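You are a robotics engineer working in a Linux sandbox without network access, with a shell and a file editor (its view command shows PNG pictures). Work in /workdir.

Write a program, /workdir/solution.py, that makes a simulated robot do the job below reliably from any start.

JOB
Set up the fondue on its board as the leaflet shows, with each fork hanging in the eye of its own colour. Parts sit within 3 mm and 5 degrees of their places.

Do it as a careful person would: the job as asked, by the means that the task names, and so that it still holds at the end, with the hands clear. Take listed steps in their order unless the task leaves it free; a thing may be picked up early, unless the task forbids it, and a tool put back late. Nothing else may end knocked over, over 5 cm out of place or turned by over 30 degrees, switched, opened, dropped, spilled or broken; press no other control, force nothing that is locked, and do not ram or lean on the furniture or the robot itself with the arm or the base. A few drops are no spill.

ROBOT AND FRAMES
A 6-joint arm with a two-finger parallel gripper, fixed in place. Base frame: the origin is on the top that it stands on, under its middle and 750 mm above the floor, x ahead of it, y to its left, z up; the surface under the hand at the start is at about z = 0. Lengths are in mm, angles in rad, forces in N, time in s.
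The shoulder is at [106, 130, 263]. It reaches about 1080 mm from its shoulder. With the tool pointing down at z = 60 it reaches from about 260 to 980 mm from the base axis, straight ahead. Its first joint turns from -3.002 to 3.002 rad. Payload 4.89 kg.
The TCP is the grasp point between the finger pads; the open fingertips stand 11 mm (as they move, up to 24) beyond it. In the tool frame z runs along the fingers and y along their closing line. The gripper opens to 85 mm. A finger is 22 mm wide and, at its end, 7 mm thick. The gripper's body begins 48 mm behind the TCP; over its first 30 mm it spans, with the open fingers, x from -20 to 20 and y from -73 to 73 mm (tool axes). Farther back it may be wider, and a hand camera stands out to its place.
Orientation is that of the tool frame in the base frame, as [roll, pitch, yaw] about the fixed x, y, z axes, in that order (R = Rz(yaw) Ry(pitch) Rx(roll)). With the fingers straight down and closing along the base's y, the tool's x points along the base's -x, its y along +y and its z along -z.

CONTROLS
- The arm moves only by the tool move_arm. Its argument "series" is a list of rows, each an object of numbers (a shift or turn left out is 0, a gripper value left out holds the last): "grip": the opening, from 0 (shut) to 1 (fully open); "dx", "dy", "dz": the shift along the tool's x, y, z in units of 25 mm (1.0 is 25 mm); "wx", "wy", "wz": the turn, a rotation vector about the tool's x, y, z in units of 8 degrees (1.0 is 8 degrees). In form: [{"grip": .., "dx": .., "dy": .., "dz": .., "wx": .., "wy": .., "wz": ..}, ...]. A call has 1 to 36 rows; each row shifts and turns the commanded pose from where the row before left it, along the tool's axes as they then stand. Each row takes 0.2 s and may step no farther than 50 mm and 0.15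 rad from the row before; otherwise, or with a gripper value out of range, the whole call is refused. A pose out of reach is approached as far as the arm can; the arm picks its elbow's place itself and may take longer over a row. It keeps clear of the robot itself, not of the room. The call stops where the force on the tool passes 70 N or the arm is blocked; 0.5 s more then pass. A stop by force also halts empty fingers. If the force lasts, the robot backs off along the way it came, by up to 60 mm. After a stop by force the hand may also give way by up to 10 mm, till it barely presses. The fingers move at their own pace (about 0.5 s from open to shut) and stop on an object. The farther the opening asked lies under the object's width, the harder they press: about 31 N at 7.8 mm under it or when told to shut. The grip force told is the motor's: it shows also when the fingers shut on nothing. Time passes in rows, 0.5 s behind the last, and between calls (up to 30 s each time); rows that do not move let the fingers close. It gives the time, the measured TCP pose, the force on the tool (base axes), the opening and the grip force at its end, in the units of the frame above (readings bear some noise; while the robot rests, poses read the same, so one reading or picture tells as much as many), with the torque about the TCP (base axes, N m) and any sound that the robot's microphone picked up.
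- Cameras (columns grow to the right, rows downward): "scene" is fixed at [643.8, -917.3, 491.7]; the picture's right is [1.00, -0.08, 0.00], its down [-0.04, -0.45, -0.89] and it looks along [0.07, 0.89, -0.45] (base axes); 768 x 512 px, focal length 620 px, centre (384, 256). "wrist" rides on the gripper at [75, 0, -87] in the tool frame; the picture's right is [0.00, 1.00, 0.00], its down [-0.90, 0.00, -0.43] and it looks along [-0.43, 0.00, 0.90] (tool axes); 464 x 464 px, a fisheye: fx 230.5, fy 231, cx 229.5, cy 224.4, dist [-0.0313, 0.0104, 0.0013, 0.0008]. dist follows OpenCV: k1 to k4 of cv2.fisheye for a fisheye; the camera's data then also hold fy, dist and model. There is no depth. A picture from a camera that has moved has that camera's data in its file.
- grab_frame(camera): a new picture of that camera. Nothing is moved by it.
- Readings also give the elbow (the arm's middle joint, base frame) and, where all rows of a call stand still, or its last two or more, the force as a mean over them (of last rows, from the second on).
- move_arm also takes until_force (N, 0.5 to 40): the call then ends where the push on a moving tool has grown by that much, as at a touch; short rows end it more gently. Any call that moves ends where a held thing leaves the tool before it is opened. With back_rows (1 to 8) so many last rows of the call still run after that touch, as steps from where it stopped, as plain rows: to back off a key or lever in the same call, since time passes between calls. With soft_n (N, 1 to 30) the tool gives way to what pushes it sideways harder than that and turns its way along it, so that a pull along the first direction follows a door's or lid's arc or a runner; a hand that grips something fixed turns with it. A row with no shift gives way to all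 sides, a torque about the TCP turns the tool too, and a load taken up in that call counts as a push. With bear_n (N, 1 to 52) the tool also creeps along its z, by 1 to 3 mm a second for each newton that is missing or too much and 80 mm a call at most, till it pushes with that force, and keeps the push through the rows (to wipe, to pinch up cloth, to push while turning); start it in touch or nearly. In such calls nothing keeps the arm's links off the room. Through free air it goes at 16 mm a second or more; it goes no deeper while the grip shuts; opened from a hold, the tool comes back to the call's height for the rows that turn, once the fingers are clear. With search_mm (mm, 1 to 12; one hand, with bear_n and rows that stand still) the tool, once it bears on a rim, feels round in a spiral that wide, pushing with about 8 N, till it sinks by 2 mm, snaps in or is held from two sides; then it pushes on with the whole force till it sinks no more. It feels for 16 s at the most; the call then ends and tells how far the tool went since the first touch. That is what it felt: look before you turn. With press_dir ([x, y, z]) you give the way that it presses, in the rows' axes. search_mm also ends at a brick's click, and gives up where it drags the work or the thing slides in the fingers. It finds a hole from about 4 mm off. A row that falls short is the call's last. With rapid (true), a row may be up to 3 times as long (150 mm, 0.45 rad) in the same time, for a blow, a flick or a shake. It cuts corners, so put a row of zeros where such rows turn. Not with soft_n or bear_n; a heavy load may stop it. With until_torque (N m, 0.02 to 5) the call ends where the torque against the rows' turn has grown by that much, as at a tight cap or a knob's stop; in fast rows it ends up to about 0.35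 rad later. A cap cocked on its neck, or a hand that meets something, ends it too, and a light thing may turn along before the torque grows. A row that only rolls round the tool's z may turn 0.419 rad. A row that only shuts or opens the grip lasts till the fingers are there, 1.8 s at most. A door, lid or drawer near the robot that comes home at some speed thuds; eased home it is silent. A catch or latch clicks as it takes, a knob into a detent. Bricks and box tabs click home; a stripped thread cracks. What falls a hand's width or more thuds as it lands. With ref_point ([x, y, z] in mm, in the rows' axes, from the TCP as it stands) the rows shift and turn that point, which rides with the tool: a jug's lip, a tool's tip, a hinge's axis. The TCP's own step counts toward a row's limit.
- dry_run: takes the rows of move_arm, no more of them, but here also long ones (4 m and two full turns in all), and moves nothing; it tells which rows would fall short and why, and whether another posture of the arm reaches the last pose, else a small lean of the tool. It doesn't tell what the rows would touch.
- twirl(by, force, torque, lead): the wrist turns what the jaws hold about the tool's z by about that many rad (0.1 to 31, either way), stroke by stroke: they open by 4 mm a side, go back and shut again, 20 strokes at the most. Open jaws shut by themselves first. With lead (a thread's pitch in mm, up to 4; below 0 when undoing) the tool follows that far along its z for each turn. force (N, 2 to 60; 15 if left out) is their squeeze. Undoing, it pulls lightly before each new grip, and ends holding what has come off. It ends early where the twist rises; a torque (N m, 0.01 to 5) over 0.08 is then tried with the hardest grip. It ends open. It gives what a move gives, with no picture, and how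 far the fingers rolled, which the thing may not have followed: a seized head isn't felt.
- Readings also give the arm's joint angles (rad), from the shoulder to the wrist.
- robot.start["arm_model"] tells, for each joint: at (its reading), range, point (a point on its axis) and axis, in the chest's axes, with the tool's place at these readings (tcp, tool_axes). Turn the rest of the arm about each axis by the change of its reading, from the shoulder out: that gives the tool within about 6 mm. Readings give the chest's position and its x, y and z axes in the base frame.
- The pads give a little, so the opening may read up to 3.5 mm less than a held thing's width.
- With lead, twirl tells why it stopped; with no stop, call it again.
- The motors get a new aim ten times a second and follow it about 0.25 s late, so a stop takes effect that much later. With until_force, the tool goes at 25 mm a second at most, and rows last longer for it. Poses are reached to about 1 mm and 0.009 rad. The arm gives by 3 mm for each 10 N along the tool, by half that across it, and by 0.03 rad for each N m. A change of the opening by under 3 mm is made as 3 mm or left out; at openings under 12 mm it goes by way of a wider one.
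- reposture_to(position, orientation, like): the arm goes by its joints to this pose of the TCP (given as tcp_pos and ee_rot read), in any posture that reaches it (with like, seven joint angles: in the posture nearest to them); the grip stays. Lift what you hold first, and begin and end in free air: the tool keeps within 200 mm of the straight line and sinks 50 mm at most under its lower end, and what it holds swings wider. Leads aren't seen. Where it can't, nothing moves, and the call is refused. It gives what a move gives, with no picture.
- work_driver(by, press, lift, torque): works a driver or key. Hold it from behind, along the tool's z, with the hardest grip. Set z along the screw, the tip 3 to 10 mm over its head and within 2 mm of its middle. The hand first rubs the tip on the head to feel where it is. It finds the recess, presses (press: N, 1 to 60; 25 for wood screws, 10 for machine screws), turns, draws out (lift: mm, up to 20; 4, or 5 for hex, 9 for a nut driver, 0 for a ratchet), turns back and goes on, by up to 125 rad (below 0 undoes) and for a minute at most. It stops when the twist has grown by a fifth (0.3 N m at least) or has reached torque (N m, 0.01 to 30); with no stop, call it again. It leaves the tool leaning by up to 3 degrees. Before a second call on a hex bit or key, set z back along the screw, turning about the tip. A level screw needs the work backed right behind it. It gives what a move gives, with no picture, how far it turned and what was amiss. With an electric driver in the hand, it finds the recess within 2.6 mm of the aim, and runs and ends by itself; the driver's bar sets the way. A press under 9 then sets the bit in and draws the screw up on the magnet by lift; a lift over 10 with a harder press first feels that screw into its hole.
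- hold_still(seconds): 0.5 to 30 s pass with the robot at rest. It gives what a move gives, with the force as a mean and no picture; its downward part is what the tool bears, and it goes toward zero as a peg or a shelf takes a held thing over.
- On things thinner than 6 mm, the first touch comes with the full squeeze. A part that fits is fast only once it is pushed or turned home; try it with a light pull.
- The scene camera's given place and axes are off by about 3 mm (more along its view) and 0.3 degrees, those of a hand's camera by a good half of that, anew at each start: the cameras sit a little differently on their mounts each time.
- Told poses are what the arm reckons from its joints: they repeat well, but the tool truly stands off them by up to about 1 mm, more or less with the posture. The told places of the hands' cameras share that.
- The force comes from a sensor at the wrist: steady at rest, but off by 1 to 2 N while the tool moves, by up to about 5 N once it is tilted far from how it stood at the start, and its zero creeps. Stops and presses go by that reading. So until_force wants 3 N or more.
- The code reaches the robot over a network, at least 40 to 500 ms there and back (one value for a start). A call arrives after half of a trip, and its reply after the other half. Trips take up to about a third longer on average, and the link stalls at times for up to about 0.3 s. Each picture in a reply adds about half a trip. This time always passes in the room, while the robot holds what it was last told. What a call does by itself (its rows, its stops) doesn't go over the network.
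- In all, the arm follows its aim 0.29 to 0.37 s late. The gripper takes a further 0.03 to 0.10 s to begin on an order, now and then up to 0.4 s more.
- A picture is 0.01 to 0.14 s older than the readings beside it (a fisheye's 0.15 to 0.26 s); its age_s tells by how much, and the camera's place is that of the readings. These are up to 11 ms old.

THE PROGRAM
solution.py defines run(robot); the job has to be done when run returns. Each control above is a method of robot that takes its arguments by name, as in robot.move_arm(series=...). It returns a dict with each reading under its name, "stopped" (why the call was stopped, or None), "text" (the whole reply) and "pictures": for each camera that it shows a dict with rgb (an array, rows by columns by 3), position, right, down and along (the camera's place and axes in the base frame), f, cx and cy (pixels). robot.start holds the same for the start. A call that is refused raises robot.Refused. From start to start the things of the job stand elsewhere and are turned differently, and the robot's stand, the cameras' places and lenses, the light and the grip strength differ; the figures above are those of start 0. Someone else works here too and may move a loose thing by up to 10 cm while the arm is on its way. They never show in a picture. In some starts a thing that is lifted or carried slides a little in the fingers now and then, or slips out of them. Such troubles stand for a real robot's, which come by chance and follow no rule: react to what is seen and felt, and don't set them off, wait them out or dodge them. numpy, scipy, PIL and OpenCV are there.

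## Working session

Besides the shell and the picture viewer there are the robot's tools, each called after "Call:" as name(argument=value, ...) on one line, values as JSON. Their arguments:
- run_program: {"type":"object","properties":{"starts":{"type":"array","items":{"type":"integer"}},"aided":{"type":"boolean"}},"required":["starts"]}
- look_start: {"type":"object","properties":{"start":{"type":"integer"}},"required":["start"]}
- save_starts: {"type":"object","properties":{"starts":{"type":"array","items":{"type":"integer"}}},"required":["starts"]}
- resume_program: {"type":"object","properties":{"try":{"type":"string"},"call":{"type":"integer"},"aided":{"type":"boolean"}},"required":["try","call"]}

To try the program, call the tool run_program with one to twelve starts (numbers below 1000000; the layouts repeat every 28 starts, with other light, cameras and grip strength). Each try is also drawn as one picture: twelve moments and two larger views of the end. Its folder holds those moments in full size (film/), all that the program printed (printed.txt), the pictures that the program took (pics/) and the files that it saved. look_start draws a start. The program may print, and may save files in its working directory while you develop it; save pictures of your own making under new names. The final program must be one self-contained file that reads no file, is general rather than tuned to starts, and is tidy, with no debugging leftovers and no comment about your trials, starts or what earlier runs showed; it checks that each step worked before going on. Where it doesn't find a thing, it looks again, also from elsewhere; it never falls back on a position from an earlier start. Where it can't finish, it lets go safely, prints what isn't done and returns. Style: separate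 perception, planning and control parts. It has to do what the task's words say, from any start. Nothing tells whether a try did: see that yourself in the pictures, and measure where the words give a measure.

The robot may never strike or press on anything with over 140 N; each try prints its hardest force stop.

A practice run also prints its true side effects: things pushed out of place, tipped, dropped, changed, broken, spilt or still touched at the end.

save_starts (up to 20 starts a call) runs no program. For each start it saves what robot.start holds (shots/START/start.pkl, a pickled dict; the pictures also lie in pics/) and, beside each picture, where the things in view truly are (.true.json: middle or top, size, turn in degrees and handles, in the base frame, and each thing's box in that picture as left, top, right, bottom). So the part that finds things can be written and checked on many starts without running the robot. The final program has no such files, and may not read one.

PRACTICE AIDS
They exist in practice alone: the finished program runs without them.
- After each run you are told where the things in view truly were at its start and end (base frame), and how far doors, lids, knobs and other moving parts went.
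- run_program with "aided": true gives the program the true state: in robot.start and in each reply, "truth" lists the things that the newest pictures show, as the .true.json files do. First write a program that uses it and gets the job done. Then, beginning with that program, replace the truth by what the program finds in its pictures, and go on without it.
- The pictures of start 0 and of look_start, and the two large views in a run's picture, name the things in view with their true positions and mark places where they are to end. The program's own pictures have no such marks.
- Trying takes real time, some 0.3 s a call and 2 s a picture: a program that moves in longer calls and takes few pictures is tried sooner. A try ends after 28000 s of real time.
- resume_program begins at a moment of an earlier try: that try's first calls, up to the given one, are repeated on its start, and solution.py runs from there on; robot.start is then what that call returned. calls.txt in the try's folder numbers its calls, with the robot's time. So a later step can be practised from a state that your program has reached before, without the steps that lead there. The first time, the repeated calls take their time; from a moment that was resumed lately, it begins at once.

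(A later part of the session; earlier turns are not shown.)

```bash
cd /workdir; cat src/c1_fit.py src/c2_find.py
```

```text
# ======================================================================================
# Perception: pictures, and the fit of an outline to their edges
# ======================================================================================

def hand_solids(tool, gap):
    """What the hand hides from its own camera."""
    tip, half = fingertip(gap), gap / 2
    solids = [Box(tool, (-40, -75, -200), (22, 75, 0.2 * gap - 51))]
    for frame in (tool, tool @ spin(Z, np.pi)):
        solids += [Box(frame, (-12.5, half - 1, tip - 44), (12.5, half + 10, tip + 1.5)),
                   Box(frame, (-20, half - 3, tip - 60), (20, half + 26, tip - 33))]
    return solids


def ramp(value, low, high):
    return np.clip((value - low) / (high - low), 0, 1)


def surface_looks(rgb):
    hue, saturation, value = cv2.split(cv2.cvtColor(cv2.GaussianBlur(rgb, (0, 0), 0.6), cv2.COLOR_RGB2HSV))
    value = value / np.percentile(value, 85)

    def tint(middle, width, vivid):
        return ramp(np.abs(wrap(hue - middle, 360)), width + 4, width - 3) * ramp(saturation, vivid / 2.5, vivid)

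    return {"red": tint(-3, 13, 0.3), "yellow": tint(55, 18, 0.3), "green": tint(125, 30, 0.3),
            "blue": tint(214, 22, 0.4), "wood": tint(24, 12, 0.22),
            "dark": ramp(value, 0.8, 0.5), "grey": ramp(saturation, 0.4, 0.15),
            "pale": ramp(value, 0.4, 0.65) * ramp(saturation, 0.35, 0.15)}


class View:
    """One picture with its camera. The mount is the correction of the camera's told place."""

    def __init__(self, picture, tool, gap, mount):
        self.told = pose(picture["position"], Rotation.from_matrix(
            np.column_stack([picture["right"], picture["down"], picture["along"]])).as_matrix())
        self.lens = {key: picture.get(key) for key in ("f", "fy", "cx", "cy", "dist")}
        self.tool, self.gap, self.mount = tool, gap, mount
        self.hand = hand_solids(tool, gap)
        rgb = np.asarray(picture["rgb"], np.float32)
        self.rgb = np.minimum(rgb * self.white_balance(rgb), 255)
        soft = cv2.GaussianBlur(self.rgb, (0, 0), 0.5)
        self.looks = {}
        self.slopes = [cv2.Scharr(soft, cv2.CV_32F, *order, scale=1 / 32) for order in ((1, 0), (0, 1))]

    @staticmethod
    def white_balance(rgb):
        """Gains that make the pale table grey."""
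        pixels = rgb[::3, ::3].reshape(-1, 3)
        high, low = pixels.max(1), pixels.min(1)
        pale = pixels[(high < 250) & (high > 130) & (low > 0.66 * high)]
        if len(pale) < 100:
            return np.ones(3, np.float32)
        white = np.median(pale / pale.mean(1, keepdims=True), 0)
        return (white.max() / white).astype(np.float32)

    @property
    def camera(self):
        return self.told @ self.mount

    def project(self, points):
        p, lens = carry(inverse(self.camera), points), self.lens
        r = np.hypot(p[..., 0], p[..., 1]) + 1e-9
        t = np.arctan2(r, p[..., 2])
        k = lens["dist"]
        bent = t * (1 + t ** 2 * (k[0] + t ** 2 * (k[1] + t ** 2 * (k[2] + t ** 2 * k[3])))) / r
        return np.stack([lens["f"] * bent * p[..., 0] + lens["cx"], lens["fy"] * bent * p[..., 1] + lens["cy"]], -1)

    def inside(self, pixels):
        return np.linalg.norm(pixels - (self.lens["cx"], self.lens["cy"]), axis=-1) < 0.93 * self.lens["f"]

    def sees(self, points, solids=()):
        seen = self.inside(self.project(points))
        for solid in [*self.hand, *solids]:
            if seen.any():
                seen &= ~solid.hides(points, self.camera[:3, 3])
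        return seen

    @staticmethod
    def sample(image, pixels):
        pixels = np.asarray(pixels, np.float32)
        return cv2.remap(image, pixels[..., 0], pixels[..., 1], cv2.INTER_LINEAR)

    def look(self, name):
        """How much each pixel looks like this kind of surface, from 0 to 1; "free" is what the hand doesn't hide."""
        if not self.looks:
            self.looks = surface_looks(self.rgb)
            rows, columns = np.mgrid[:self.rgb.shape[0]:4, :self.rgb.shape[1]:4] + 1.5
            x, y = (columns - self.lens["cx"]) / self.lens["f"], (rows - self.lens["cy"]) / self.lens["fy"]
            t = np.hypot(x, y)
            t_true = t * (1 - self.lens["dist"][0] * t ** 2)
            rays = np.stack([x * np.sin(t_true) / t, y * np.sin(t_true) / t, np.cos(t_true)], -1)
            free = self.sees(carry(self.camera, 400 * rays.reshape(-1, 3))).reshape(t.shape).astype(np.float32)
            self.looks["free"] = cv2.resize(cv2.erode(free, np.ones((3, 3))), self.rgb.shape[1::-1])
        return self.looks[name]

    def colour_at(self, points):
        return self.sample(self.rgb, self.project(points)[None])[0]


class Trace:
    """The visible part of a shape's outline in one view."""

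    def __init__(self, view, shape, T, others=()):
        self.view, e = view, shape.outline
        points = carry(T, e["at"])
        along, cap, wall = (e[key] @ T[:3, :3].T for key in ("along", "cap", "wall"))
        sight = unit(view.camera[:3, 3] - points)
        flank = np.cross(along, sight)
        is_rod = e["girth"] != 0
        points = points + unit(flank) * e["girth"][:, None]
        cap_seen, wall_seen = np.sum(cap * sight, 1) > 0, np.sum(wall * sight, 1) > 0
        outward = np.where(is_rod[:, None], flank * e["girth"][:, None], np.where(cap_seen[:, None], wall, cap))
        keep = is_rod | np.where(cap_seen & wall_seen, ~e["contour"], (cap_seen | wall_seen) & ~e["crease"])
        keep &= np.linalg.norm(flank, axis=1) > 0.25
        keep &= view.sees(points + 0.7 * sight, [*shape.solids_at(T), *others])
        self.edges, self.points = e[keep], points[keep]
        self.pixels = view.project(self.points)
        tangent = unit(view.project(self.points + 0.1 * along[keep]) - self.pixels)
        normal = tangent[:, ::-1] * (1, -1)
        away = view.project(self.points + 0.1 * unit(outward[keep])) - self.pixels
        self.normals = normal * np.sign(np.sum(normal * away, 1))[:, None]

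    def __len__(self):
        return len(self.points)

    def contrast(self, offsets):
        """The cue's fall across each edge point, at these offsets along its normal, in levels per pixel."""
        at = self.pixels[:, None] + np.asarray(offsets)[None, :, None] * self.normals[:, None]
        dx, dy = (np.einsum("nkc,nc->nk", View.sample(s, at), self.edges["cue"]) for s in self.view.slopes)
        across = -(dx * self.normals[:, :1] + dy * self.normals[:, 1:])
        sideways = np.abs(dx * self.normals[:, 1:] - dy * self.normals[:, :1])
        return np.where(self.edges["either"][:, None], np.abs(across), across) - 0.5 * sideways

    def match(self, reach):
        """For each point, the offset of the best edge within reach and a weight for it."""
        offsets = np.arange(-reach - 1, reach + 1.01, 0.5)
        c = self.contrast(offsets)
        c = (c[:, :-2] + 2 * c[:, 1:-1] + c[:, 2:]) / 4
        offsets, rows = offsets[1:-1], np.arange(len(c))
        peak = (c[:, 1:-1] >= c[:, :-2]) & (c[:, 1:-1] >= c[:, 2:]) & (c[:, 1:-1] > 1.5)
        merit = peak * np.sqrt(np.abs(c[:, 1:-1])) * np.exp(-0.5 * (offsets[1:-1] / reach) ** 2)
        k = merit.argmax(1) + 1
        before, best, after = c[rows, k - 1], c[rows, k], c[rows, k + 1]
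        fine = np.clip(0.25 * (before - after) / (before - 2 * best + after - 1e-6), -0.25, 0.25)
        return offsets[k] + fine, peak.any(1) * best ** 2 / (best ** 2 + 25)

    def motion(self, frame):
        """How each point moves along its normal, in pixels, as it is shifted and turned in this frame."""
        pull = np.stack([np.sum((self.view.project(self.points + 0.1 * axis) - self.pixels) * self.normals, 1)
                         for axis in np.eye(3)], 1) / 0.1
        return np.hstack([pull @ frame[:3, :3], np.cross(self.points - frame[:3, 3], pull) @ frame[:3, :3]])


@dataclass
class Fit:
    pose: np.ndarray
    support: float  # the share of the visible outline that lies on edges
    points: int

    @property
    def merit(self):
        return self.support * self.points / (self.points + 15)


EDGE_NOISE = 0.9  # px; wide, since neighbouring points err together
# How far a fit may shift and turn a thing.
ON_TABLE = np.array([20, 20, 0.15, 0.001, 0.001, 0.3])
NUDGED = np.array([3, 3, 0.15, 0.001, 0.001, 0.03])
ASKEW = np.array([10, 10, 6, 0.15, 0.15, 0.2])


def robust(offsets, weights, reach):
    return weights / (1 + (offsets / (0.25 + 0.2 * reach)) ** 2) / EDGE_NOISE ** 2


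def likeness(views, shape, T, others=(), slack=1.0):
    """A quick measure, 0 to 1, of how well the outline lies on edges at this pose."""
    traces = [t for t in (Trace(view, shape, T, others) for view in views) if len(t)]
    if not traces:
        return 0.0
    c = np.maximum(np.concatenate([t.contrast([-slack, 0, slack]).max(1) for t in traces]), 0)
    return float(np.sum(c / (c + 6)) / (len(c) + 8))


def fit_pose(views, shape, guess, freedom=ON_TABLE, frame=None, others=(), reaches=(4, 3, 2, 1.5, 1.5, 1.5)):
    """Pulls the outline onto the edges. Freedom is the spread of the guess along and about the frame's axes."""
    frame = flat(*guess[:3, 3]) if frame is None else frame
    freedom = freedom if shape.symmetry else freedom * (1, 1, 1, 1, 1, 0.001)
    delta = np.zeros(6)

    def current():
        return frame @ step(delta) @ inverse(frame) @ guess

    for reach in reaches:
        H, g = np.diag(freedom ** -2.0), -delta * freedom ** -2.0
        for view in views:
            trace = Trace(view, shape, current(), others)
            if len(trace):
                offsets, weights = trace.match(reach)
                J = trace.motion(moved(frame, frame[:3, :3] @ delta[:3]))
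                Jw = J.T * robust(offsets, weights, reach)
                H, g = H + Jw @ J, g + Jw @ offsets
        delta += np.linalg.solve(H, g)
    matches = [t.match(1.5) for t in (Trace(view, shape, current(), others) for view in views) if len(t)]
    count = sum(len(offsets) for offsets, _ in matches)
    hits = sum(np.sum((np.abs(offsets) < 0.9) * weights) for offsets, weights in matches)
    return Fit(current(), hits / max(count, 1), count)


def calibrate(views, shape, guess, others=()):
    """Finds the camera's mount together with the pose of a thing on the table; the views share the mount."""
    mount, mount_error, T = views[0].mount, np.zeros(6), guess
    spread = np.r_[ON_TABLE, 2.0, 2.0, 2.5, 0.004, 0.004, 0.004, np.full(3 * len(views), 0.35)]
    sways = np.zeros((len(views), 3))
    for reach in (4, 3, 3, 2, 2, 1.5, 1.5, 1.5):
        H = np.diag(spread ** -2.0)
        g = -np.r_[0, 0, T[2, 3] - guess[2, 3], 0, 0, 0, mount_error, sways.ravel()] * spread ** -2.0
        frame = flat(*T[:3, 3])
        for i, view in enumerate(views):
            trace = Trace(view, shape, moved(T, sways[i]), others)
            if len(trace):
                offsets, weights = trace.match(reach)
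                J = np.zeros((len(trace), len(spread)))
                J[:, :6], J[:, 6:12] = trace.motion(frame), -trace.motion(view.camera)
                J[:, 12 + 3 * i:15 + 3 * i] = J[:, :3]
                Jw = J.T * robust(offsets, weights, reach)
                H, g = H + Jw @ J, g + Jw @ offsets
        delta = np.linalg.solve(H, g)
        T = frame @ step(delta[:6] * (1, 1, 1, 0, 0, 1)) @ inverse(frame) @ T
        mount_error += delta[6:12]
        sways += delta[12:].reshape(-1, 3)
        mount[:] = step(mount_error)
    return T


def pooled_support(view, world, names):
    """The share of these things' visible outlines that lies on edges, and the count of their points."""
    traces = [Trace(view, world.shapes[name], world.poses[name], world.solids(name)) for name in names]
    hits = [(np.abs(offsets) < 1.6) * weights for offsets, weights in (t.match(2) for t in traces if len(t))]
    count = sum(map(len, hits))
    return sum(map(np.sum, hits)) / max(count, 1), count


def best_fit(views, shape, guess, **options):
    """The best of the fits that begin at and round a guess."""
    starts = [guess] + [moved(guess, 3 * way) for way in (X, -X, Y, -Y)]
    return max((fit_pose(views, shape, start, **options) for start in starts), key=lambda fit: fit.merit)


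# ======================================================================================
# Perception: finding things
# ======================================================================================

class Floorplan:
    """What several views show, laid on level planes and seen from above."""

    def __init__(self, views, low, high, cell):
        self.views, self.low, self.cell = views, np.array(low[:2], float), cell
        self.size = tuple(int(n) for n in 4 * np.ceil((np.array(high[:2]) - self.low) / cell / 4))
        self.maps = {}

    def layers(self, z):
        """Each view with the pixel and the weight of each cell of the plane at this height."""
        x, y = np.meshgrid(*(self.low[i] + self.cell * (np.arange(0, self.size[i], 4) + 1.5) for i in (0, 1)))
        points = np.stack([x, y, np.full_like(x, z)], -1)
        for view in self.views:
            sight = view.camera[:3, 3] - points
            weight = np.clip(sight[..., 2], 0, None) * 400 ** 3 / np.linalg.norm(sight, axis=-1) ** 4
            pixels = cv2.resize(view.project(points).astype(np.float32), self.size)
            yield view, pixels, cv2.resize(weight.astype(np.float32), self.size) * view.sample(view.look("free"), pixels)

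    def blend(self, key, z, draw, unseen):
        if (key, z) not in self.maps:
            total, weights = 0.004 * unseen, 0.004
            for view, pixels, weight in self.layers(z):
                total, weights = total + weight * draw(view, pixels), weights + weight
            self.maps[key, z] = total / weights
        return self.maps[key, z]

    def look(self, name, z):
        return self.blend(name, z, lambda view, pixels: view.sample(view.look(name), pixels), 0.3)

    def slope(self, cue, either, z):
        """The cue's gradient as complex numbers of size up to one; their angle is doubled where the sign is free."""
        def draw(view, pixels):
            image = cv2.GaussianBlur(view.sample(view.rgb @ np.float32(cue), pixels), (0, 0), 0.7)
            g = (cv2.Sobel(image, cv2.CV_32F, 1, 0) + 1j * cv2.Sobel(image, cv2.CV_32F, 0, 1)) / 8
            return g * g / (np.abs(g) ** 2 + 36) if either else -g / np.sqrt(np.abs(g) ** 2 + 36)
        return self.blend((tuple(cue), either), z, draw, 0.0)

    def gather(self, image, offsets, weights):
        """For each cell, the weighted sum of the image at these offsets from it."""
        cells = np.round(offsets / self.cell).astype(int)
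        pad = np.abs(cells).max()
        image, total = np.pad(image, pad, mode="edge"), 0
        for (i, j), weight in zip(cells + pad, weights):
            total = total + weight * image[j:j + self.size[1], i:i + self.size[0]]
        return total


def circle(*radii):
    return np.vstack([r * heading(np.arange(n) * TURN / n)[:, :2] for r in radii for n in [int(min(r, 14)) + 4]])


def lattice(xs, ys):
    return np.array([(x, y) for x in xs for y in ys], float)


def on_leaflet(look, up, *across):
    _, y, z = carry(LEAFLET_FACE, (0, up, 0))
    return look, round(z), lattice(across, [y])


def fork_signs(colour):
    return [(colour, 0, lattice(range(-58, -5, 8), [-2, 2])), ("not " + colour, 0, lattice(range(-58, -5, 16), [-14, 14])),
            ("not " + colour, 0, lattice([-76, 10], [-3, 3]))]


# What a thing shows from above: kinds of surface, each at a height and at points round the thing's origin.
SIGNS = {
    "fondue board": [("wood", 16, lattice(range(-135, 136, 45), [-78, -30, 30, 78])),
                     ("not wood", 16, lattice(range(-120, 121, 40), [-108, 108])),
                     ("not wood", 16, lattice([-168, 168], range(-60, 61, 30)))],
    "leaflet": [on_leaflet("red", -88, -118, -106, 75, 93), on_leaflet("dark", -88, -112, 84, 115, 130),
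                on_leaflet("pale", -88, -175, -20, 10, 35, 175), on_leaflet("not pale", 62, -150, -80, -20, 20, 85),
                on_leaflet("pale", 134, -20, 30, 80, 130)],
    "burner cup": [("grey", 24, circle(12, 24)), ("pale", 0, circle(42))],
    "fuel tin": [("blue", 40, circle(6, 15)), ("not blue", 40, circle(32))],
    "flame ring": [("yellow", 16, circle(16, 24)), ("not yellow", 16, circle(4, 37))],
    "snuffer": [("dark", 27, circle(3)), ("not dark", 9, circle(16)), ("grey", 9, circle(16))],
    "iron stand": [("dark", 85, circle(55)), ("grey", 85, circle(55)), ("not dark", 85, circle(34, 74))],
    "fondue pot": [("red", 70, circle(68)), ("not red", 70, circle(25, 55))],
    "pot lid": [("red", 12, circle(35, 50, 64)), ("not red", 12, circle(82)), ("not red", 36, circle(5))],
    **{f"{colour} fork": fork_signs(colour) for colour in COLOURS},
}
TURN_STEPS = {"fondue board": np.arange(0, 180, 4) * DEG, "leaflet": np.arange(0, 360, 4) * DEG,
              **{f"{colour} fork": np.arange(0, 180, 7.5) * DEG for colour in COLOURS}}


def sign_score(plan, name, z, yaw):
    turn, score = spin(Z, yaw)[:2, :2], 1.0
    for look, height, points in SIGNS[name]:
        image = plan.look(look.split()[-1], z + height)
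        share = plan.gather(image, points @ turn.T, np.full(len(points), np.float32(1 / len(points))))
        score = score * (0.03 + 0.97 * (1 - share if look.startswith("not") else share))
    return score


def rim_score(plan, shape, z):
    """How well the shape's level, upward-facing rims lie on edges."""
    e = shape.outline[(shape.outline["girth"] == 0) & (shape.outline["cap"][:, 2] > 0) & ~shape.outline["crease"]]
    kinds = np.column_stack([e["cue"], e["either"], e["at"][:, 2]])
    total = 0
    for kind in np.unique(kinds, axis=0):
        group = e[(kinds == kind).all(1)]
        out = (group["wall"][:, 0] - 1j * group["wall"][:, 1]).astype(np.complex64)
        total = total + plan.gather(plan.slope(kind[:3], bool(kind[3]), z + kind[4]), group["at"][:, :2],
                                    out ** 2 if kind[3] else out).real
    return np.maximum(total / len(e), 0)


def candidates(plan, name, z=0.0, count=3):
    """The likeliest (score, x, y, yaw) of a thing whose origin is at this height."""
    best, best_yaw = np.zeros(plan.size[::-1]), np.zeros(plan.size[::-1])
    for yaw in TURN_STEPS.get(name, [0.0]):
        score = sign_score(plan, name, z, yaw)
        best_yaw[score > best] = yaw
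        best = np.maximum(best, score)
    if name not in TURN_STEPS:
        best = np.sqrt(best) * rim_score(plan, SHAPES[name], z)
    best = cv2.GaussianBlur(best, (0, 0), 1.2 if name in TURN_STEPS else 0.5)
    found = []
    for _ in range(count):
        j, i = np.unravel_index(best.argmax(), best.shape)
        found.append((float(best[j, i]), *(plan.low + plan.cell * np.array([i, j])), best_yaw[j, i]))
        cv2.circle(best, (int(i), int(j)), int(35 / plan.cell), 0, -1)
    return found


def best_views(views, point, count=4):
    """The nearest of the views that have this point in sight."""
    seeing = [view for view in views if view.sees(np.array([point]))[0]]
    return sorted(seeing, key=lambda view: np.linalg.norm(view.camera[:3, 3] - point))[:count]


def fits_at(views, world, name, x, y, z, yaw):
    """Fits of a thing that begin at a candidate; they try the turns that the signs leave open."""
    shape, others = world.shapes[name], world.solids(name)
    views = best_views(views, np.array([x, y, z + 20]), 6 if name in (BOARD, "leaflet") else 4)
    if name in FORKS:
        guesses = [lying(x, y, z, yaw), lying(*((x, y, z) - FORK_HANDLE * heading(yaw)), yaw + np.pi)]
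    elif name == BOARD:
        guesses = [flat(x, y, z, yaw), flat(x, y, z, yaw + np.pi)]
    elif name in PARTS and shape.symmetry:
        T = fit_pose(views, shape, flat(x, y, z), others=others).pose
        guesses = [max((T @ spin(Z, turn) for turn in np.arange(0, TURN / shape.symmetry, 5 * DEG)),
                       key=lambda guess: likeness(views, shape, guess, others))]
    else:
        guesses = [flat(x, y, z, yaw)]
    return [fit_pose(views, shape, guess, others=others) for guess in guesses]


def askew_fit(views, world, name, T):
    """The best fit of a part that rests near this pose with one side up on something."""
    views, shape, others = best_views(views, T[:3, 3] + 20 * Z, 5), world.shapes[name], world.solids(name)
    frame = flat(*T[:3, 3], yaw_of(T))
    axes = (X, -X) if name in FORKS else heading(np.arange(8) * 45 * DEG)
    guesses = [frame @ shift(z=rise) @ spin(axis, lean * DEG) @ inverse(frame) @ T
               for axis in axes for lean, rise in ((8, 4), (18, 10))]
    fits = [fit_pose(views, shape, guess, ASKEW, others=others, reaches=(7, 5, 4, 3, 2, 1.5, 1.5)) for guess in guesses]
    return max(fits, key=lambda fit: fit.merit)


def overlaps(world, name, T):
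    """Whether a part at this pose would be inside another thing."""
    balls = world.shapes[name].balls
    return name in PARTS and (nearest(world.solids(name), carry(T, balls[:, :3])) < 0.15 * balls[:, 3]).mean() > 0.1


def find(plan, world, name, levels=(0.0,)):
    """Fits of a thing that stands at one of these heights in the floorplan; the best come first."""
    fits = [fit for z in levels for _, x, y, yaw in candidates(plan, name, z, 5)
            for fit in fits_at(plan.views, world, name, x, y, z, yaw) if not overlaps(world, name, fit.pose)]
    return sorted(fits, key=lambda fit: -fit.merit)


def read_eye_colours(views, board):
    """The colours of the board's eyes, in their order along it."""
    score = np.zeros((len(EYES), len(COLOURS)))
    for i, eye in enumerate(EYES):
        points = carry(board, eye + np.pad(circle(9.5), ((0, 0), (0, 1))) - 2 * Z)
        for view in views:
            pixels, seen = view.project(points)[None], view.sees(points)
            score[i] += [np.sum(view.sample(view.look(colour), pixels)[0] * seen) for colour in COLOURS]
    return [COLOURS[k] for k in linear_sum_assignment(score, maximize=True)[1]]
```

```bash
cd /workdir; cat src/d_kin.py src/e_route.py src/e2_grasp.py
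```

```text
# ======================================================================================
# Planning: kinematics and clearance
# ======================================================================================

class Kinematics:
    """Closed-form kinematics of the arm, for many postures at once."""

    def __init__(self, start):
        model = start["arm_model"]
        at, points = np.array(model["at"]), np.array(model["point"])
        side, reach = heading(at[0] + np.pi / 2), np.array(model["axis"][5])

        def in_plane(v):
            return np.linalg.norm(v - side * (v @ side))

        self.base = points[0] + start["chest position"]
        self.upper = in_plane(points[3] - points[1])
        self.fore = in_plane(points[4] - points[3])
        self.offset = (points[5] - points[0]) @ side
        self.link = abs((points[6] - points[5]) @ reach)
        self.tool = (model["tcp"] - points[5]) @ model["axis"][6]
        self.limits = np.delete(np.array(model["range"]), 2, axis=0)

    def links(self, q):
        """For postures (n, 6): the sideways axis, elbow, three wrist points and tool poses."""
        q = np.atleast_2d(q)
        out, side = heading(q[:, 0]), heading(q[:, 0] + np.pi / 2)

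        def raised(angle):
            return np.sin(angle)[:, None] * out + np.cos(angle)[:, None] * Z

        pitch = q[:, 1] + q[:, 2] - q[:, 3]
        link = raised(pitch + np.pi / 2)
        elbow = self.base + self.upper * raised(q[:, 1])
        first = elbow + self.fore * raised(q[:, 1] + q[:, 2])
        second = first + self.offset * side
        third = second + self.link * link
        z = np.cos(q[:, 4:5]) * side - np.sin(q[:, 4:5]) * raised(pitch)
        x = -np.cos(q[:, 5:6]) * link - np.sin(q[:, 5:6]) * np.cross(z, link)
        T = np.tile(np.eye(4), (len(q), 1, 1))
        T[:, :3] = np.stack([x, np.cross(z, x), z, third + self.tool * z], -1)
        return side, elbow, first, second, third, T

    def forward(self, q):
        return self.links(q)[-1]

    def solve(self, T):
        """Postures for poses (n, 4, 4), with the elbow up and the wrist bent as at the start; NaN where none is."""
        T = np.asarray(T).reshape(-1, 4, 4)
        x, z = T[:, :3, 0], T[:, :3, 2]
        centre = T[:, :3, 3] - self.tool * z - self.base
        with np.errstate(invalid="ignore", divide="ignore"):
            q1 = np.arctan2(centre[:, 1], centre[:, 0]) - np.arcsin(self.offset / np.hypot(*centre[:, :2].T))
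            out, side = heading(q1), heading(q1 + np.pi / 2)
            q5 = np.arccos(np.sum(side * z, 1))
            pitch = np.arctan2(-np.sum(z * out, 1), -z[:, 2])
            link = np.cos(pitch)[:, None] * out - np.sin(pitch)[:, None] * Z
            first = centre - self.link * link
            a, b = np.sum(first * out, 1), first[:, 2]
            q3 = np.arccos((a * a + b * b - self.upper ** 2 - self.fore ** 2) / (2 * self.upper * self.fore))
        q2 = np.arctan2(a, b) - np.arctan2(self.fore * np.sin(q3), self.upper + self.fore * np.cos(q3))
        q6 = np.arctan2(-np.sum(x * np.cross(z, link), 1), -np.sum(x * link, 1))
        middle = self.limits.mean(1)
        return middle + wrap(np.stack([q1, q2, q3, q2 + q3 - pitch, q5, q6], 1) - middle)

    def slack(self, q):
        """The angle left to the nearest joint limit or stretched-out posture."""
        room = np.minimum(q - self.limits[:, 0], self.limits[:, 1] - q)
        room[..., 2] = np.minimum(room[..., 2], q[..., 2] - 0.10)
        return np.nan_to_num(np.minimum(room.min(-1), np.abs(q[..., 4]) - 0.25), nan=-1.0)


def finger_balls(gap):
    """Balls (x, y, z, radius) in the tool frame that cover the finger pads."""
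    tip = fingertip(gap)
    return np.array([(x, s * (gap / 2 + 4), tip - back, 5) for s in (-1, 1) for x in (-6.5, 6.5)
                     for back in (5, 15, 26)])


def hand_balls(gap):
    """Balls that cover the finger links, the gripper's body and its camera."""
    tip = fingertip(gap)
    balls = [(0, 0, z, 40) for z in (-105, -130, -155)] + [(81, 0, -98, 22), (54, 0, -114, 18), (-30, 0, -105, 22)]
    for s in (-1, 1):
        balls += [(x, s * (gap / 2 + 8), tip - 36, 9) for x in (-6, 6)]
        balls += [(0, s * (gap / 2 + 10), tip - 53, 18), (0, s * (36 + gap / 4), -62, 19), (0, s * 18, -70, 24),
                  (0, s * (42 + gap / 5), -86, 14)]
    return np.array(balls, float)


ROBOT_PLATE = [Box(ORIGIN, (-125, -218, 55), (152, 115, 104)), Tube(ORIGIN, 105, 0, 60)]
ROBOT_COLUMNS = [Tube(shift(60), 76, 100, 200), Tube(shift(60), 62, 200, 330), Tube(shift(-85, -175), 50, 100, 1200)]


def segment_distance(points, a, b):
    """Distances of points (n, m, 3) from the segments a to b (n, 3)."""
    ab = (b - a)[:, None]
    p = points - a[:, None]
    t = np.clip(np.sum(p * ab, -1) / np.sum(ab * ab, -1), 0, 1)
    return np.linalg.norm(p - t[..., None] * ab, axis=-1)


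class Clearance:
    """How far the arm, the hand and a load stay beyond their safe distances from everything."""
    ARM_MARGINS = np.array([24, 26, 13])  # upper arm, forearm, wrist
    HAND_MARGIN, LOAD_MARGIN, PLATE_MARGIN, SELF_MARGIN = 5, 12, 14, 30

    def __init__(self, kinematics, solids, grasping=False):
        """For grasping, the pads may come down to the table and close to other things."""
        self.kin, self.solids, self.grasping = kinematics, list(solids), grasping

    def arm_balls(self, q):
        """Centres and radii of balls that cover the upper arm, the forearm and the wrist, and which link each is on."""
        side, elbow, first, second, third, T = self.kin.links(q)
        base, link, z = self.kin.base, unit(third - second), T[:, :3, 2]
        balls = [(base + (elbow - base) * t + 138 * side, 52, 0) for t in np.arange(0.3, 1, 0.1)]
        balls += [(elbow + side * d, 58, 0) for d in (0, 45, 90, 135, 160)]
        balls += [(elbow + (first - elbow) * t + 7 * side, 42, 1) for t in np.arange(0.13, 0.98, 0.07)]
        balls += [(first + side * d, 42, 2) for d in (-13, 15, 43, 71, 100)]
        balls += [(second + link * d, 42, 2) for d in (-20, 8, 36, 64)]
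        balls += [(third + z * d, 42, 2) for d in (-20, 6, 32, 58)]
        centres, radii, links = zip(*balls)
        return np.stack(centres, 1), np.array(radii, float), np.array(links), (side, elbow, first, T)

    def __call__(self, q, gap, load=None):
        """The least spare distance for each of the postures q; below zero is too close."""
        arm, arm_radii, links, (side, elbow, first, T) = self.arm_balls(q)
        groups = [(hand_balls(gap), self.HAND_MARGIN), (finger_balls(gap), 1 if self.grasping else 10)]
        if load is not None:
            groups.append((load, self.LOAD_MARGIN))
        local = np.vstack([balls for balls, _ in groups])
        riding = np.einsum("nij,mj->nmi", T[:, :3, :3], local[:, :3]) + T[:, None, :3, 3]
        centres, radii = np.concatenate([arm, riding], 1), np.r_[arm_radii, local[:, 3]]
        margins = np.concatenate([self.ARM_MARGINS[links]] + [np.full(len(g), m) for g, m in groups])
        links = np.r_[links, np.full(len(local), 3)]
        is_pad = margins == 1

        things = np.where(is_pad, centres[..., 2] + 40, centres[..., 2])
        low = centres[..., 2] - radii < 340
        things[low] = np.minimum(things[low], nearest(self.solids, centres[low]))
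        spare = (things - radii - margins) * np.where(is_pad, 5, 1)

        base = np.broadcast_to(self.kin.base, side.shape)
        plate = nearest(ROBOT_PLATE, centres) - self.PLATE_MARGIN
        column = np.minimum(nearest(ROBOT_COLUMNS, centres), segment_distance(centres, base, base + 140 * side) - 62)
        upper = segment_distance(centres, base + 138 * side, elbow + 138 * side) - 52
        fore = segment_distance(centres, elbow + 7 * side, first + 7 * side) - 42
        itself = np.min([np.where(links > k, distance, np.inf) for k, distance in enumerate((column, upper, fore))], 0)
        itself -= np.where(margins == self.LOAD_MARGIN, self.LOAD_MARGIN, self.SELF_MARGIN)
        return np.minimum(spare, np.minimum(plate, itself) - radii).min(1)


# ======================================================================================
# Planning: routes
# ======================================================================================

JOINT_SLACK = 0.04


def between(corners, pace=0.04):
    """Postures along the straight lines in joint space through these corners."""
    legs = [np.linspace(a, b, int(np.abs(b - a).max() / pace) + 2)[1:] for a, b in zip(corners, corners[1:])]
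    return np.vstack([corners[0], *legs])


def straight(A, B, pace=4.0):
    """Poses along the straight line from A to B."""
    d = difference(A, B)
    count = int(max(np.linalg.norm(d[:3]), 300 * np.linalg.norm(d[3:])) / pace) + 2
    return np.array([A @ step(d * t) for t in np.linspace(0, 1, count)])


def waypoints(kin, start, goal, upright):
    """Postures over and round the direct way from start to goal."""
    tools = []
    for share in np.linspace(0, 1, 5):
        q = start + share * (goal - start)
        T = kin.forward(q)[0]
        if upright is not None:
            T = pose(T[:3, 3], swing(T[:3, :3] @ upright, Z)[:3, :3] @ T[:3, :3])
        out = unit((T[:3, 3] - kin.base) * (1, 1, 0))
        heights = [T[2, 3]] + [z for z in (110, 160, 220, 290, 360, 440) if z > T[2, 3] + 20]
        draws = [d * out for d in (0, -60, 60, -150, 150)]
        if share in (0, 1):
            draws += [-30 * out, 30 * out, 70 * np.cross(Z, out), 70 * np.cross(out, Z)]
        tools += [moved(T, (z - T[2, 3]) * Z + draw) for z in heights for draw in draws]
        if upright is None:
            tools.append(kin.forward(np.r_[q[0], 0.1, 1.65, 1.75, np.pi / 2, q[5]])[0])
    q = kin.solve(np.array(tools))
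    return q[kin.slack(q) > JOINT_SLACK]


def plan_route(clearance, start, goal, gap, load=None, upright=None):
    """Postures from start to goal that keep clear of everything, or None.

    Upright is a direction in the tool frame that has to keep pointing up."""
    kin, ends = clearance.kin, np.array([start, goal])
    end_places, end_spare = kin.forward(ends)[:, :3, 3], clearance(ends, gap, load) - 1

    def penalties(q):
        """Close to its ends a route may be as tight as they are."""
        tools = kin.forward(q)
        eased = (end_spare + 0.15 * np.linalg.norm(tools[:, None, :3, 3] - end_places, axis=-1)).min(1)
        spare = clearance(q, gap, load)
        fine = spare > np.minimum(eased, 1) - 2
        if upright is not None:
            fine &= tools[:, 2, :3] @ upright > min(np.cos(15 * DEG), kin.forward(start)[0, 2, :3] @ upright - 0.03)
        return np.where(fine, 2 * np.maximum(np.minimum(eased, 18) - spare, 0) ** 2, np.inf)

    nodes = waypoints(kin, start, goal, upright)
    nodes = np.vstack([ends, nodes[np.isfinite(penalties(nodes))]]) if len(nodes) else ends
    places = kin.forward(nodes)[:, :3, 3]
    costs = 30 + np.linalg.norm(places[:, None] - places, axis=-1) + 60 * np.abs(nodes[:, None] - nodes).max(-1)
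    checked = set()
    while len(checked) < 900:
        total, before = dijkstra(costs, indices=0, return_predecessors=True)
        if np.isinf(total[1]):
            break
        stops = [1]
        while stops[0]:
            stops.insert(0, before[stops[0]])
        fresh = [leg for leg in zip(stops, stops[1:]) if leg not in checked]
        if not fresh:
            return between(nodes[stops])
        for a, b in fresh:
            farthest = np.linalg.norm(places[[a, b], :2], axis=1).max()
            costs[a, b] += penalties(between(nodes[[a, b]], 22 / max(farthest, 500))).max()
        checked.update(fresh)
    return None


CAMERA_IN_TOOL = pose((75, 0, -87)) @ spin(Y, -25.4 * DEG)


def looking_at(target, distance, yaw, slant):
    """The tool pose whose camera looks at target, toward yaw and slanted this much from straight down."""
    camera = moved(hand_down(yaw, -slant), target) @ shift(z=-distance)
    return camera @ inverse(CAMERA_IN_TOOL)


# ======================================================================================
# Planning: holds and transfers
# ======================================================================================

PAD_HALF_WIDTH, BACK_OFF, LIFT = 11.0, 85.0, 30.0
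DETOUR_PRICE = 1.5


@dataclass
class Hold:
    tool: np.ndarray  # the tool's pose in the part's frame
    width: float  # of what the fingers close on
    play: float  # how much wider than that they open
    cost: float
    seats: bool = True  # False if it only serves to bring the part to a free spot
    tip_up: np.ndarray = field(default_factory=ORIGIN.copy)  # undoes how the part tips as the fingers close on it

    @property
    def entry(self):
        """The tool's pose in the part's frame before the fingers close."""
        return self.tip_up @ self.tool


def pad_corners(width):
    return np.array([(x * PAD_HALF_WIDTH, y * (width / 2 + 7), fingertip(width)) for x in (-1, 1) for y in (-1, 1)])


def pinch(width, lean):
    """The pose of a tool whose pads reach down to z = 0 and close on the z axis."""
    T = hand_down(0, lean) @ shift(0.7 * PAD_HALF_WIDTH * np.clip(lean / (30 * DEG), -1, 1), 0, -fingertip(width))
    return moved(T, -Z * carry(T, pad_corners(width))[:, 2].min())


def far_cup_holds():
    """At the end of the arm's reach, slanted fingers take the cup by its near wall and tip it up."""
    pivot = shift(27.3, 0, 18.5)
    return [Hold(flat(25.8, 0, 13.8, side * 90 * DEG) @ pinch(6, 0), 6, 17, 1 + 0.05 * slant,
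                 tip_up=pivot @ spin(Y, slant * DEG) @ inverse(pivot) @ shift(0.5, 0, -1.8))
            for side in (-1, 1) for slant in (15, 22, 28, 33, 38)]


def fork_holds():
    """To be hung, a fork is held from behind, with its tines before the camera."""
    def hold(ahead, depth, yaw, lean, width, cost, seats):
        tool = inverse(lying(0, 0, 0, 0)) @ flat(ahead, 0, -depth, yaw) @ pinch(width, lean * DEG)
        return Hold(tool, width, 29 - width, cost, seats)

    found = [hold(-20, depth, np.pi, lean, 14, 0.03 * abs(lean - 42) + 0.2 * (9 - depth), True)
             for lean in (25, 35, 45) for depth in (9, 4.5)]
    return found + [hold(ahead, 4.5, 0, lean, width, cost, False)
                    for lean in (15, 25, 35, 45) for ahead, width, cost in ((-18, 14, 0), (30, 3.5, 0.5))]


def holds(name):
    part = PARTS[name]
    if name in FORKS:
        return fork_holds()
    if not part.radius:
        found = [Hold(shift(z=part.height) @ pinch(part.width, lean * DEG), part.width, 22, 0.04 * abs(lean))
                 for lean in (0, 15, -15, 25, -25, 32, 38, 45)]
        return found + far_cup_holds() if name == "burner cup" else found
    if SHAPES[name].symmetry == 3:
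        places = [(0.0, angle) for angle in (0, 30, 60)]
    else:
        places = [(0.8 * abs(np.sin(angle * DEG)), angle) for angle in range(60, 301, 30)]
    return [Hold(spin(Z, angle * DEG) @ flat(part.radius, 0, part.height, side * 90 * DEG)
                 @ pinch(part.width, lean * DEG), part.width, 28, cost + 0.06 * abs(lean))
            for cost, angle in places for side in (-1, 1) for lean in (0, 15, -15)]


def like_poses(name, T):
    """The poses in which the part looks the same as at T."""
    count = 60 if name in FORKS or not SHAPES[name].symmetry else SHAPES[name].symmetry
    return np.array([T @ spin(Z, k * TURN / count) for k in range(count)])


def stance_costs(clearance, tools, hold, rise):
    """For each tool pose, the posture and what it costs to come and go along the tool's axis and from above."""
    kin, above = clearance.kin, tools.copy()
    above[:, 2, 3] += rise
    stations = [tools, tools @ shift(z=-BACK_OFF / 2), tools @ shift(z=-BACK_OFF), (tools + above) / 2, above]
    q = np.array([kin.solve(T) for T in stations])
    slack = kin.slack(q).min(0)
    corners = np.vstack([pad_corners(hold.width), pad_corners(hold.width + hold.play)])
    lowest = (tools[:, 2, :3] @ corners.T).min(1) + tools[:, 2, 3]
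    usable = (slack > JOINT_SLACK) & (lowest > 1) & (np.nan_to_num(np.abs(q - q[0])).max((0, 2)) < 1.0)
    spare = np.full(len(tools), -1.0)
    if usable.any():
        spare[usable] = clearance(q[:, usable].reshape(-1, 6), hold.width + hold.play).reshape(len(q), -1).min(0)
    cost = 2.0 * ramp(spare, 12, 0) + 1.5 * ramp(slack, 0.3, 0) + 0.1 * np.abs(q[0, :, 5])
    return q[0], np.where(spare >= 0, cost, np.inf)


@dataclass
class Transfer:
    cost: float
    name: str
    hold: Hold
    source: np.ndarray
    spot: np.ndarray | None  # a free spot on the table, or None for the part's seat


def plan_transfers(kin, world, name, spot=None):
    """Ways to take the part from where it is to its seat, or to a spot on the table; the best come first."""
    seats, others = spot is None, world.solids(name)
    sources, targets = like_poses(name, world.poses[name]), like_poses(name, world.seat(name) if seats else spot)
    at_source, at_target = (Clearance(kin, others + SHAPES[name].solids_at(T[0]), grasping=True)
                            for T in (sources, targets))
    found = []
    for hold in holds(name):
        if seats and not hold.seats:
            continue
        takes, puts = sources @ hold.tool, targets @ hold.tool
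        q_take, take_cost = stance_costs(at_source, sources @ hold.entry, hold, LIFT)
        if np.isinf(take_cost).all():
            continue
        q_put, put_cost = stance_costs(at_target, puts, hold, PARTS[name].hover if seats else LIFT)
        total = hold.cost + (take_cost + 6 * np.abs(takes[:, 2, 1]))[:, None] + put_cost + 6 * np.abs(puts[:, 2, 1])
        total += 0.15 * np.nan_to_num(np.abs(q_take[:, None] - q_put)).max(-1)
        for i in np.argsort(total.min(1))[:3]:
            j = total[i].argmin()
            if np.isfinite(total[i, j]):
                found.append(Transfer(total[i, j], name, hold, sources[i], spot))
    return sorted(found, key=lambda transfer: transfer.cost)


def plan_targets(kin, world, name, hold, spot, q_now):
    """The poses in which a part that is in the hand can be seated or set down; the best come first."""
    targets = like_poses(name, world.seat(name) if spot is None else spot)
    clearance = Clearance(kin, world.solids(name) + SHAPES[name].solids_at(targets[0]), grasping=True)
    puts = targets @ hold.tool
    q, cost = stance_costs(clearance, puts, hold, PARTS[name].hover if spot is None else LIFT)
    cost = cost + 6 * np.abs(puts[:, 2, 1]) + 0.15 * np.nan_to_num(np.abs(q - q_now)).max(-1)
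    return [targets[i] for i in np.argsort(cost) if np.isfinite(cost[i])]


def free_spots(world, name):
    """Poses on the table, within easy reach, where the part would be well clear of everything else."""
    balls, solids = SHAPES[name].balls, world.solids(name) + world.hazards(name) + ROBOT_PLATE
    spots = []
    for x, y in lattice(range(100, 900, 25), range(-700, 500, 25)):
        if 330 < np.hypot(x, y) < 800:
            if name in FORKS:
                spots += [lying(x, y, FORK_RADIUS, np.arctan2(y, x) + a * DEG) for a in (0, 45, -45, 90)]
            else:
                spots.append(flat(x, y, 0, yaw_of(world.poses[name])))
    centres = np.array([carry(T, balls[:, :3]) for T in spots])
    room = nearest(solids, centres) - balls[:, 3]
    room = np.minimum(room, world.depth_on_table(centres) - balls[:, 3] + 25).min(1)
    merit = np.minimum(room, 70) - 0.05 * np.linalg.norm(centres.mean(1) - world.poses[name][:3, 3], axis=1)
    chosen = []
    for i in np.argsort(-merit):
        if room[i] > 24 and len(chosen) < 10 and all(np.abs(centres[i] - centres[k]).max() > 70 for k in chosen):
            chosen.append(i)
    return [spots[i] for i in chosen]


def price(transfers):
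    return transfers[0].cost if transfers else np.inf


def plan_parking(kin, world, name):
    """Transfers that bring the part to a free spot."""
    return min((plan_transfers(kin, world, name, spot) for spot in free_spots(world, name)), key=price, default=[])


def plan_move(kin, world, name):
    """Transfers that seat the part, or else that bring it, or a neighbour in the hand's way, to a free spot.

    Gives them with the price of all that it takes to seat the part."""
    best = [] if is_askew(name, world.poses[name]) else plan_transfers(kin, world, name)
    best_price = price(best)
    if best_price < DETOUR_PRICE + 2:
        return best_price, best
    for spot in free_spots(world, name):
        first = plan_transfers(kin, world, name, spot)
        if DETOUR_PRICE + price(first) < best_price:
            total = DETOUR_PRICE + price(first) + price(plan_transfers(kin, world.with_poses({name: spot}), name))
            if total < best_price:
                best, best_price = first, total
    if best:
        return best_price, best
    loose = sorted((n for n in PARTS if n in world.poses and n != name and n not in world.seated),
                   key=lambda n: np.linalg.norm(world.poses[n][:3, 3] - world.poses[name][:3, 3]))[:2]
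    for blockers in (loose[:1], loose[1:], loose):
        cleared = world.with_poses(dict.fromkeys(blockers))
        if blockers and plan_transfers(kin, cleared, name, world.poses[name]):
            for spot in free_spots(world, blockers[0]):
                after = plan_transfers(kin, cleared.with_poses({blockers[0]: spot}), name, world.poses[name])
                aside = after and plan_transfers(kin, world, blockers[0], spot)
                if aside:
                    return 2 * DETOUR_PRICE * len(blockers) + price(aside) + price(after), aside
    return np.inf, []


LEAFLET_GRIPS = [LEAFLET_FACE @ shift(0, 140, -1.5) @ spin(X, 90 * DEG) @ spin(Z, turn) for turn in (0, np.pi)]


def plan_leaflet_shift(kin, world, name, home, present_price):
    """A pose of the leaflet, near its home, that lets the outstretched arm get at the part; None if that gains little."""
    if present_price < 5:
        return None
    free_price = plan_move(kin, world.with_poses({"leaflet": None}), name)[0]
    if not free_price + 2 < present_price:
        return None
    others = world.solids("leaflet") + ROBOT_PLATE
    foot = np.pad(lattice(range(-210, 211, 30), (-96, 0, 96)), ((0, 0), (0, 1)), constant_values=10)
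    best, best_price = None, present_price - 1
    for back, turn in ((25, 0), (15, -8), (15, 8), (20, -13), (20, 13), (30, -18), (30, 18)):
        T = home @ flat(0, back, 0, turn * DEG)
        if best_price > free_price + 0.05 * abs(turn) and nearest(others, carry(T, foot)).min() > 15:
            shifted_price = plan_move(kin, world.with_poses({"leaflet": T}), name)[0] + 0.05 * abs(turn)
            if shifted_price < best_price:
                best, best_price = T, shifted_price
    return best
```

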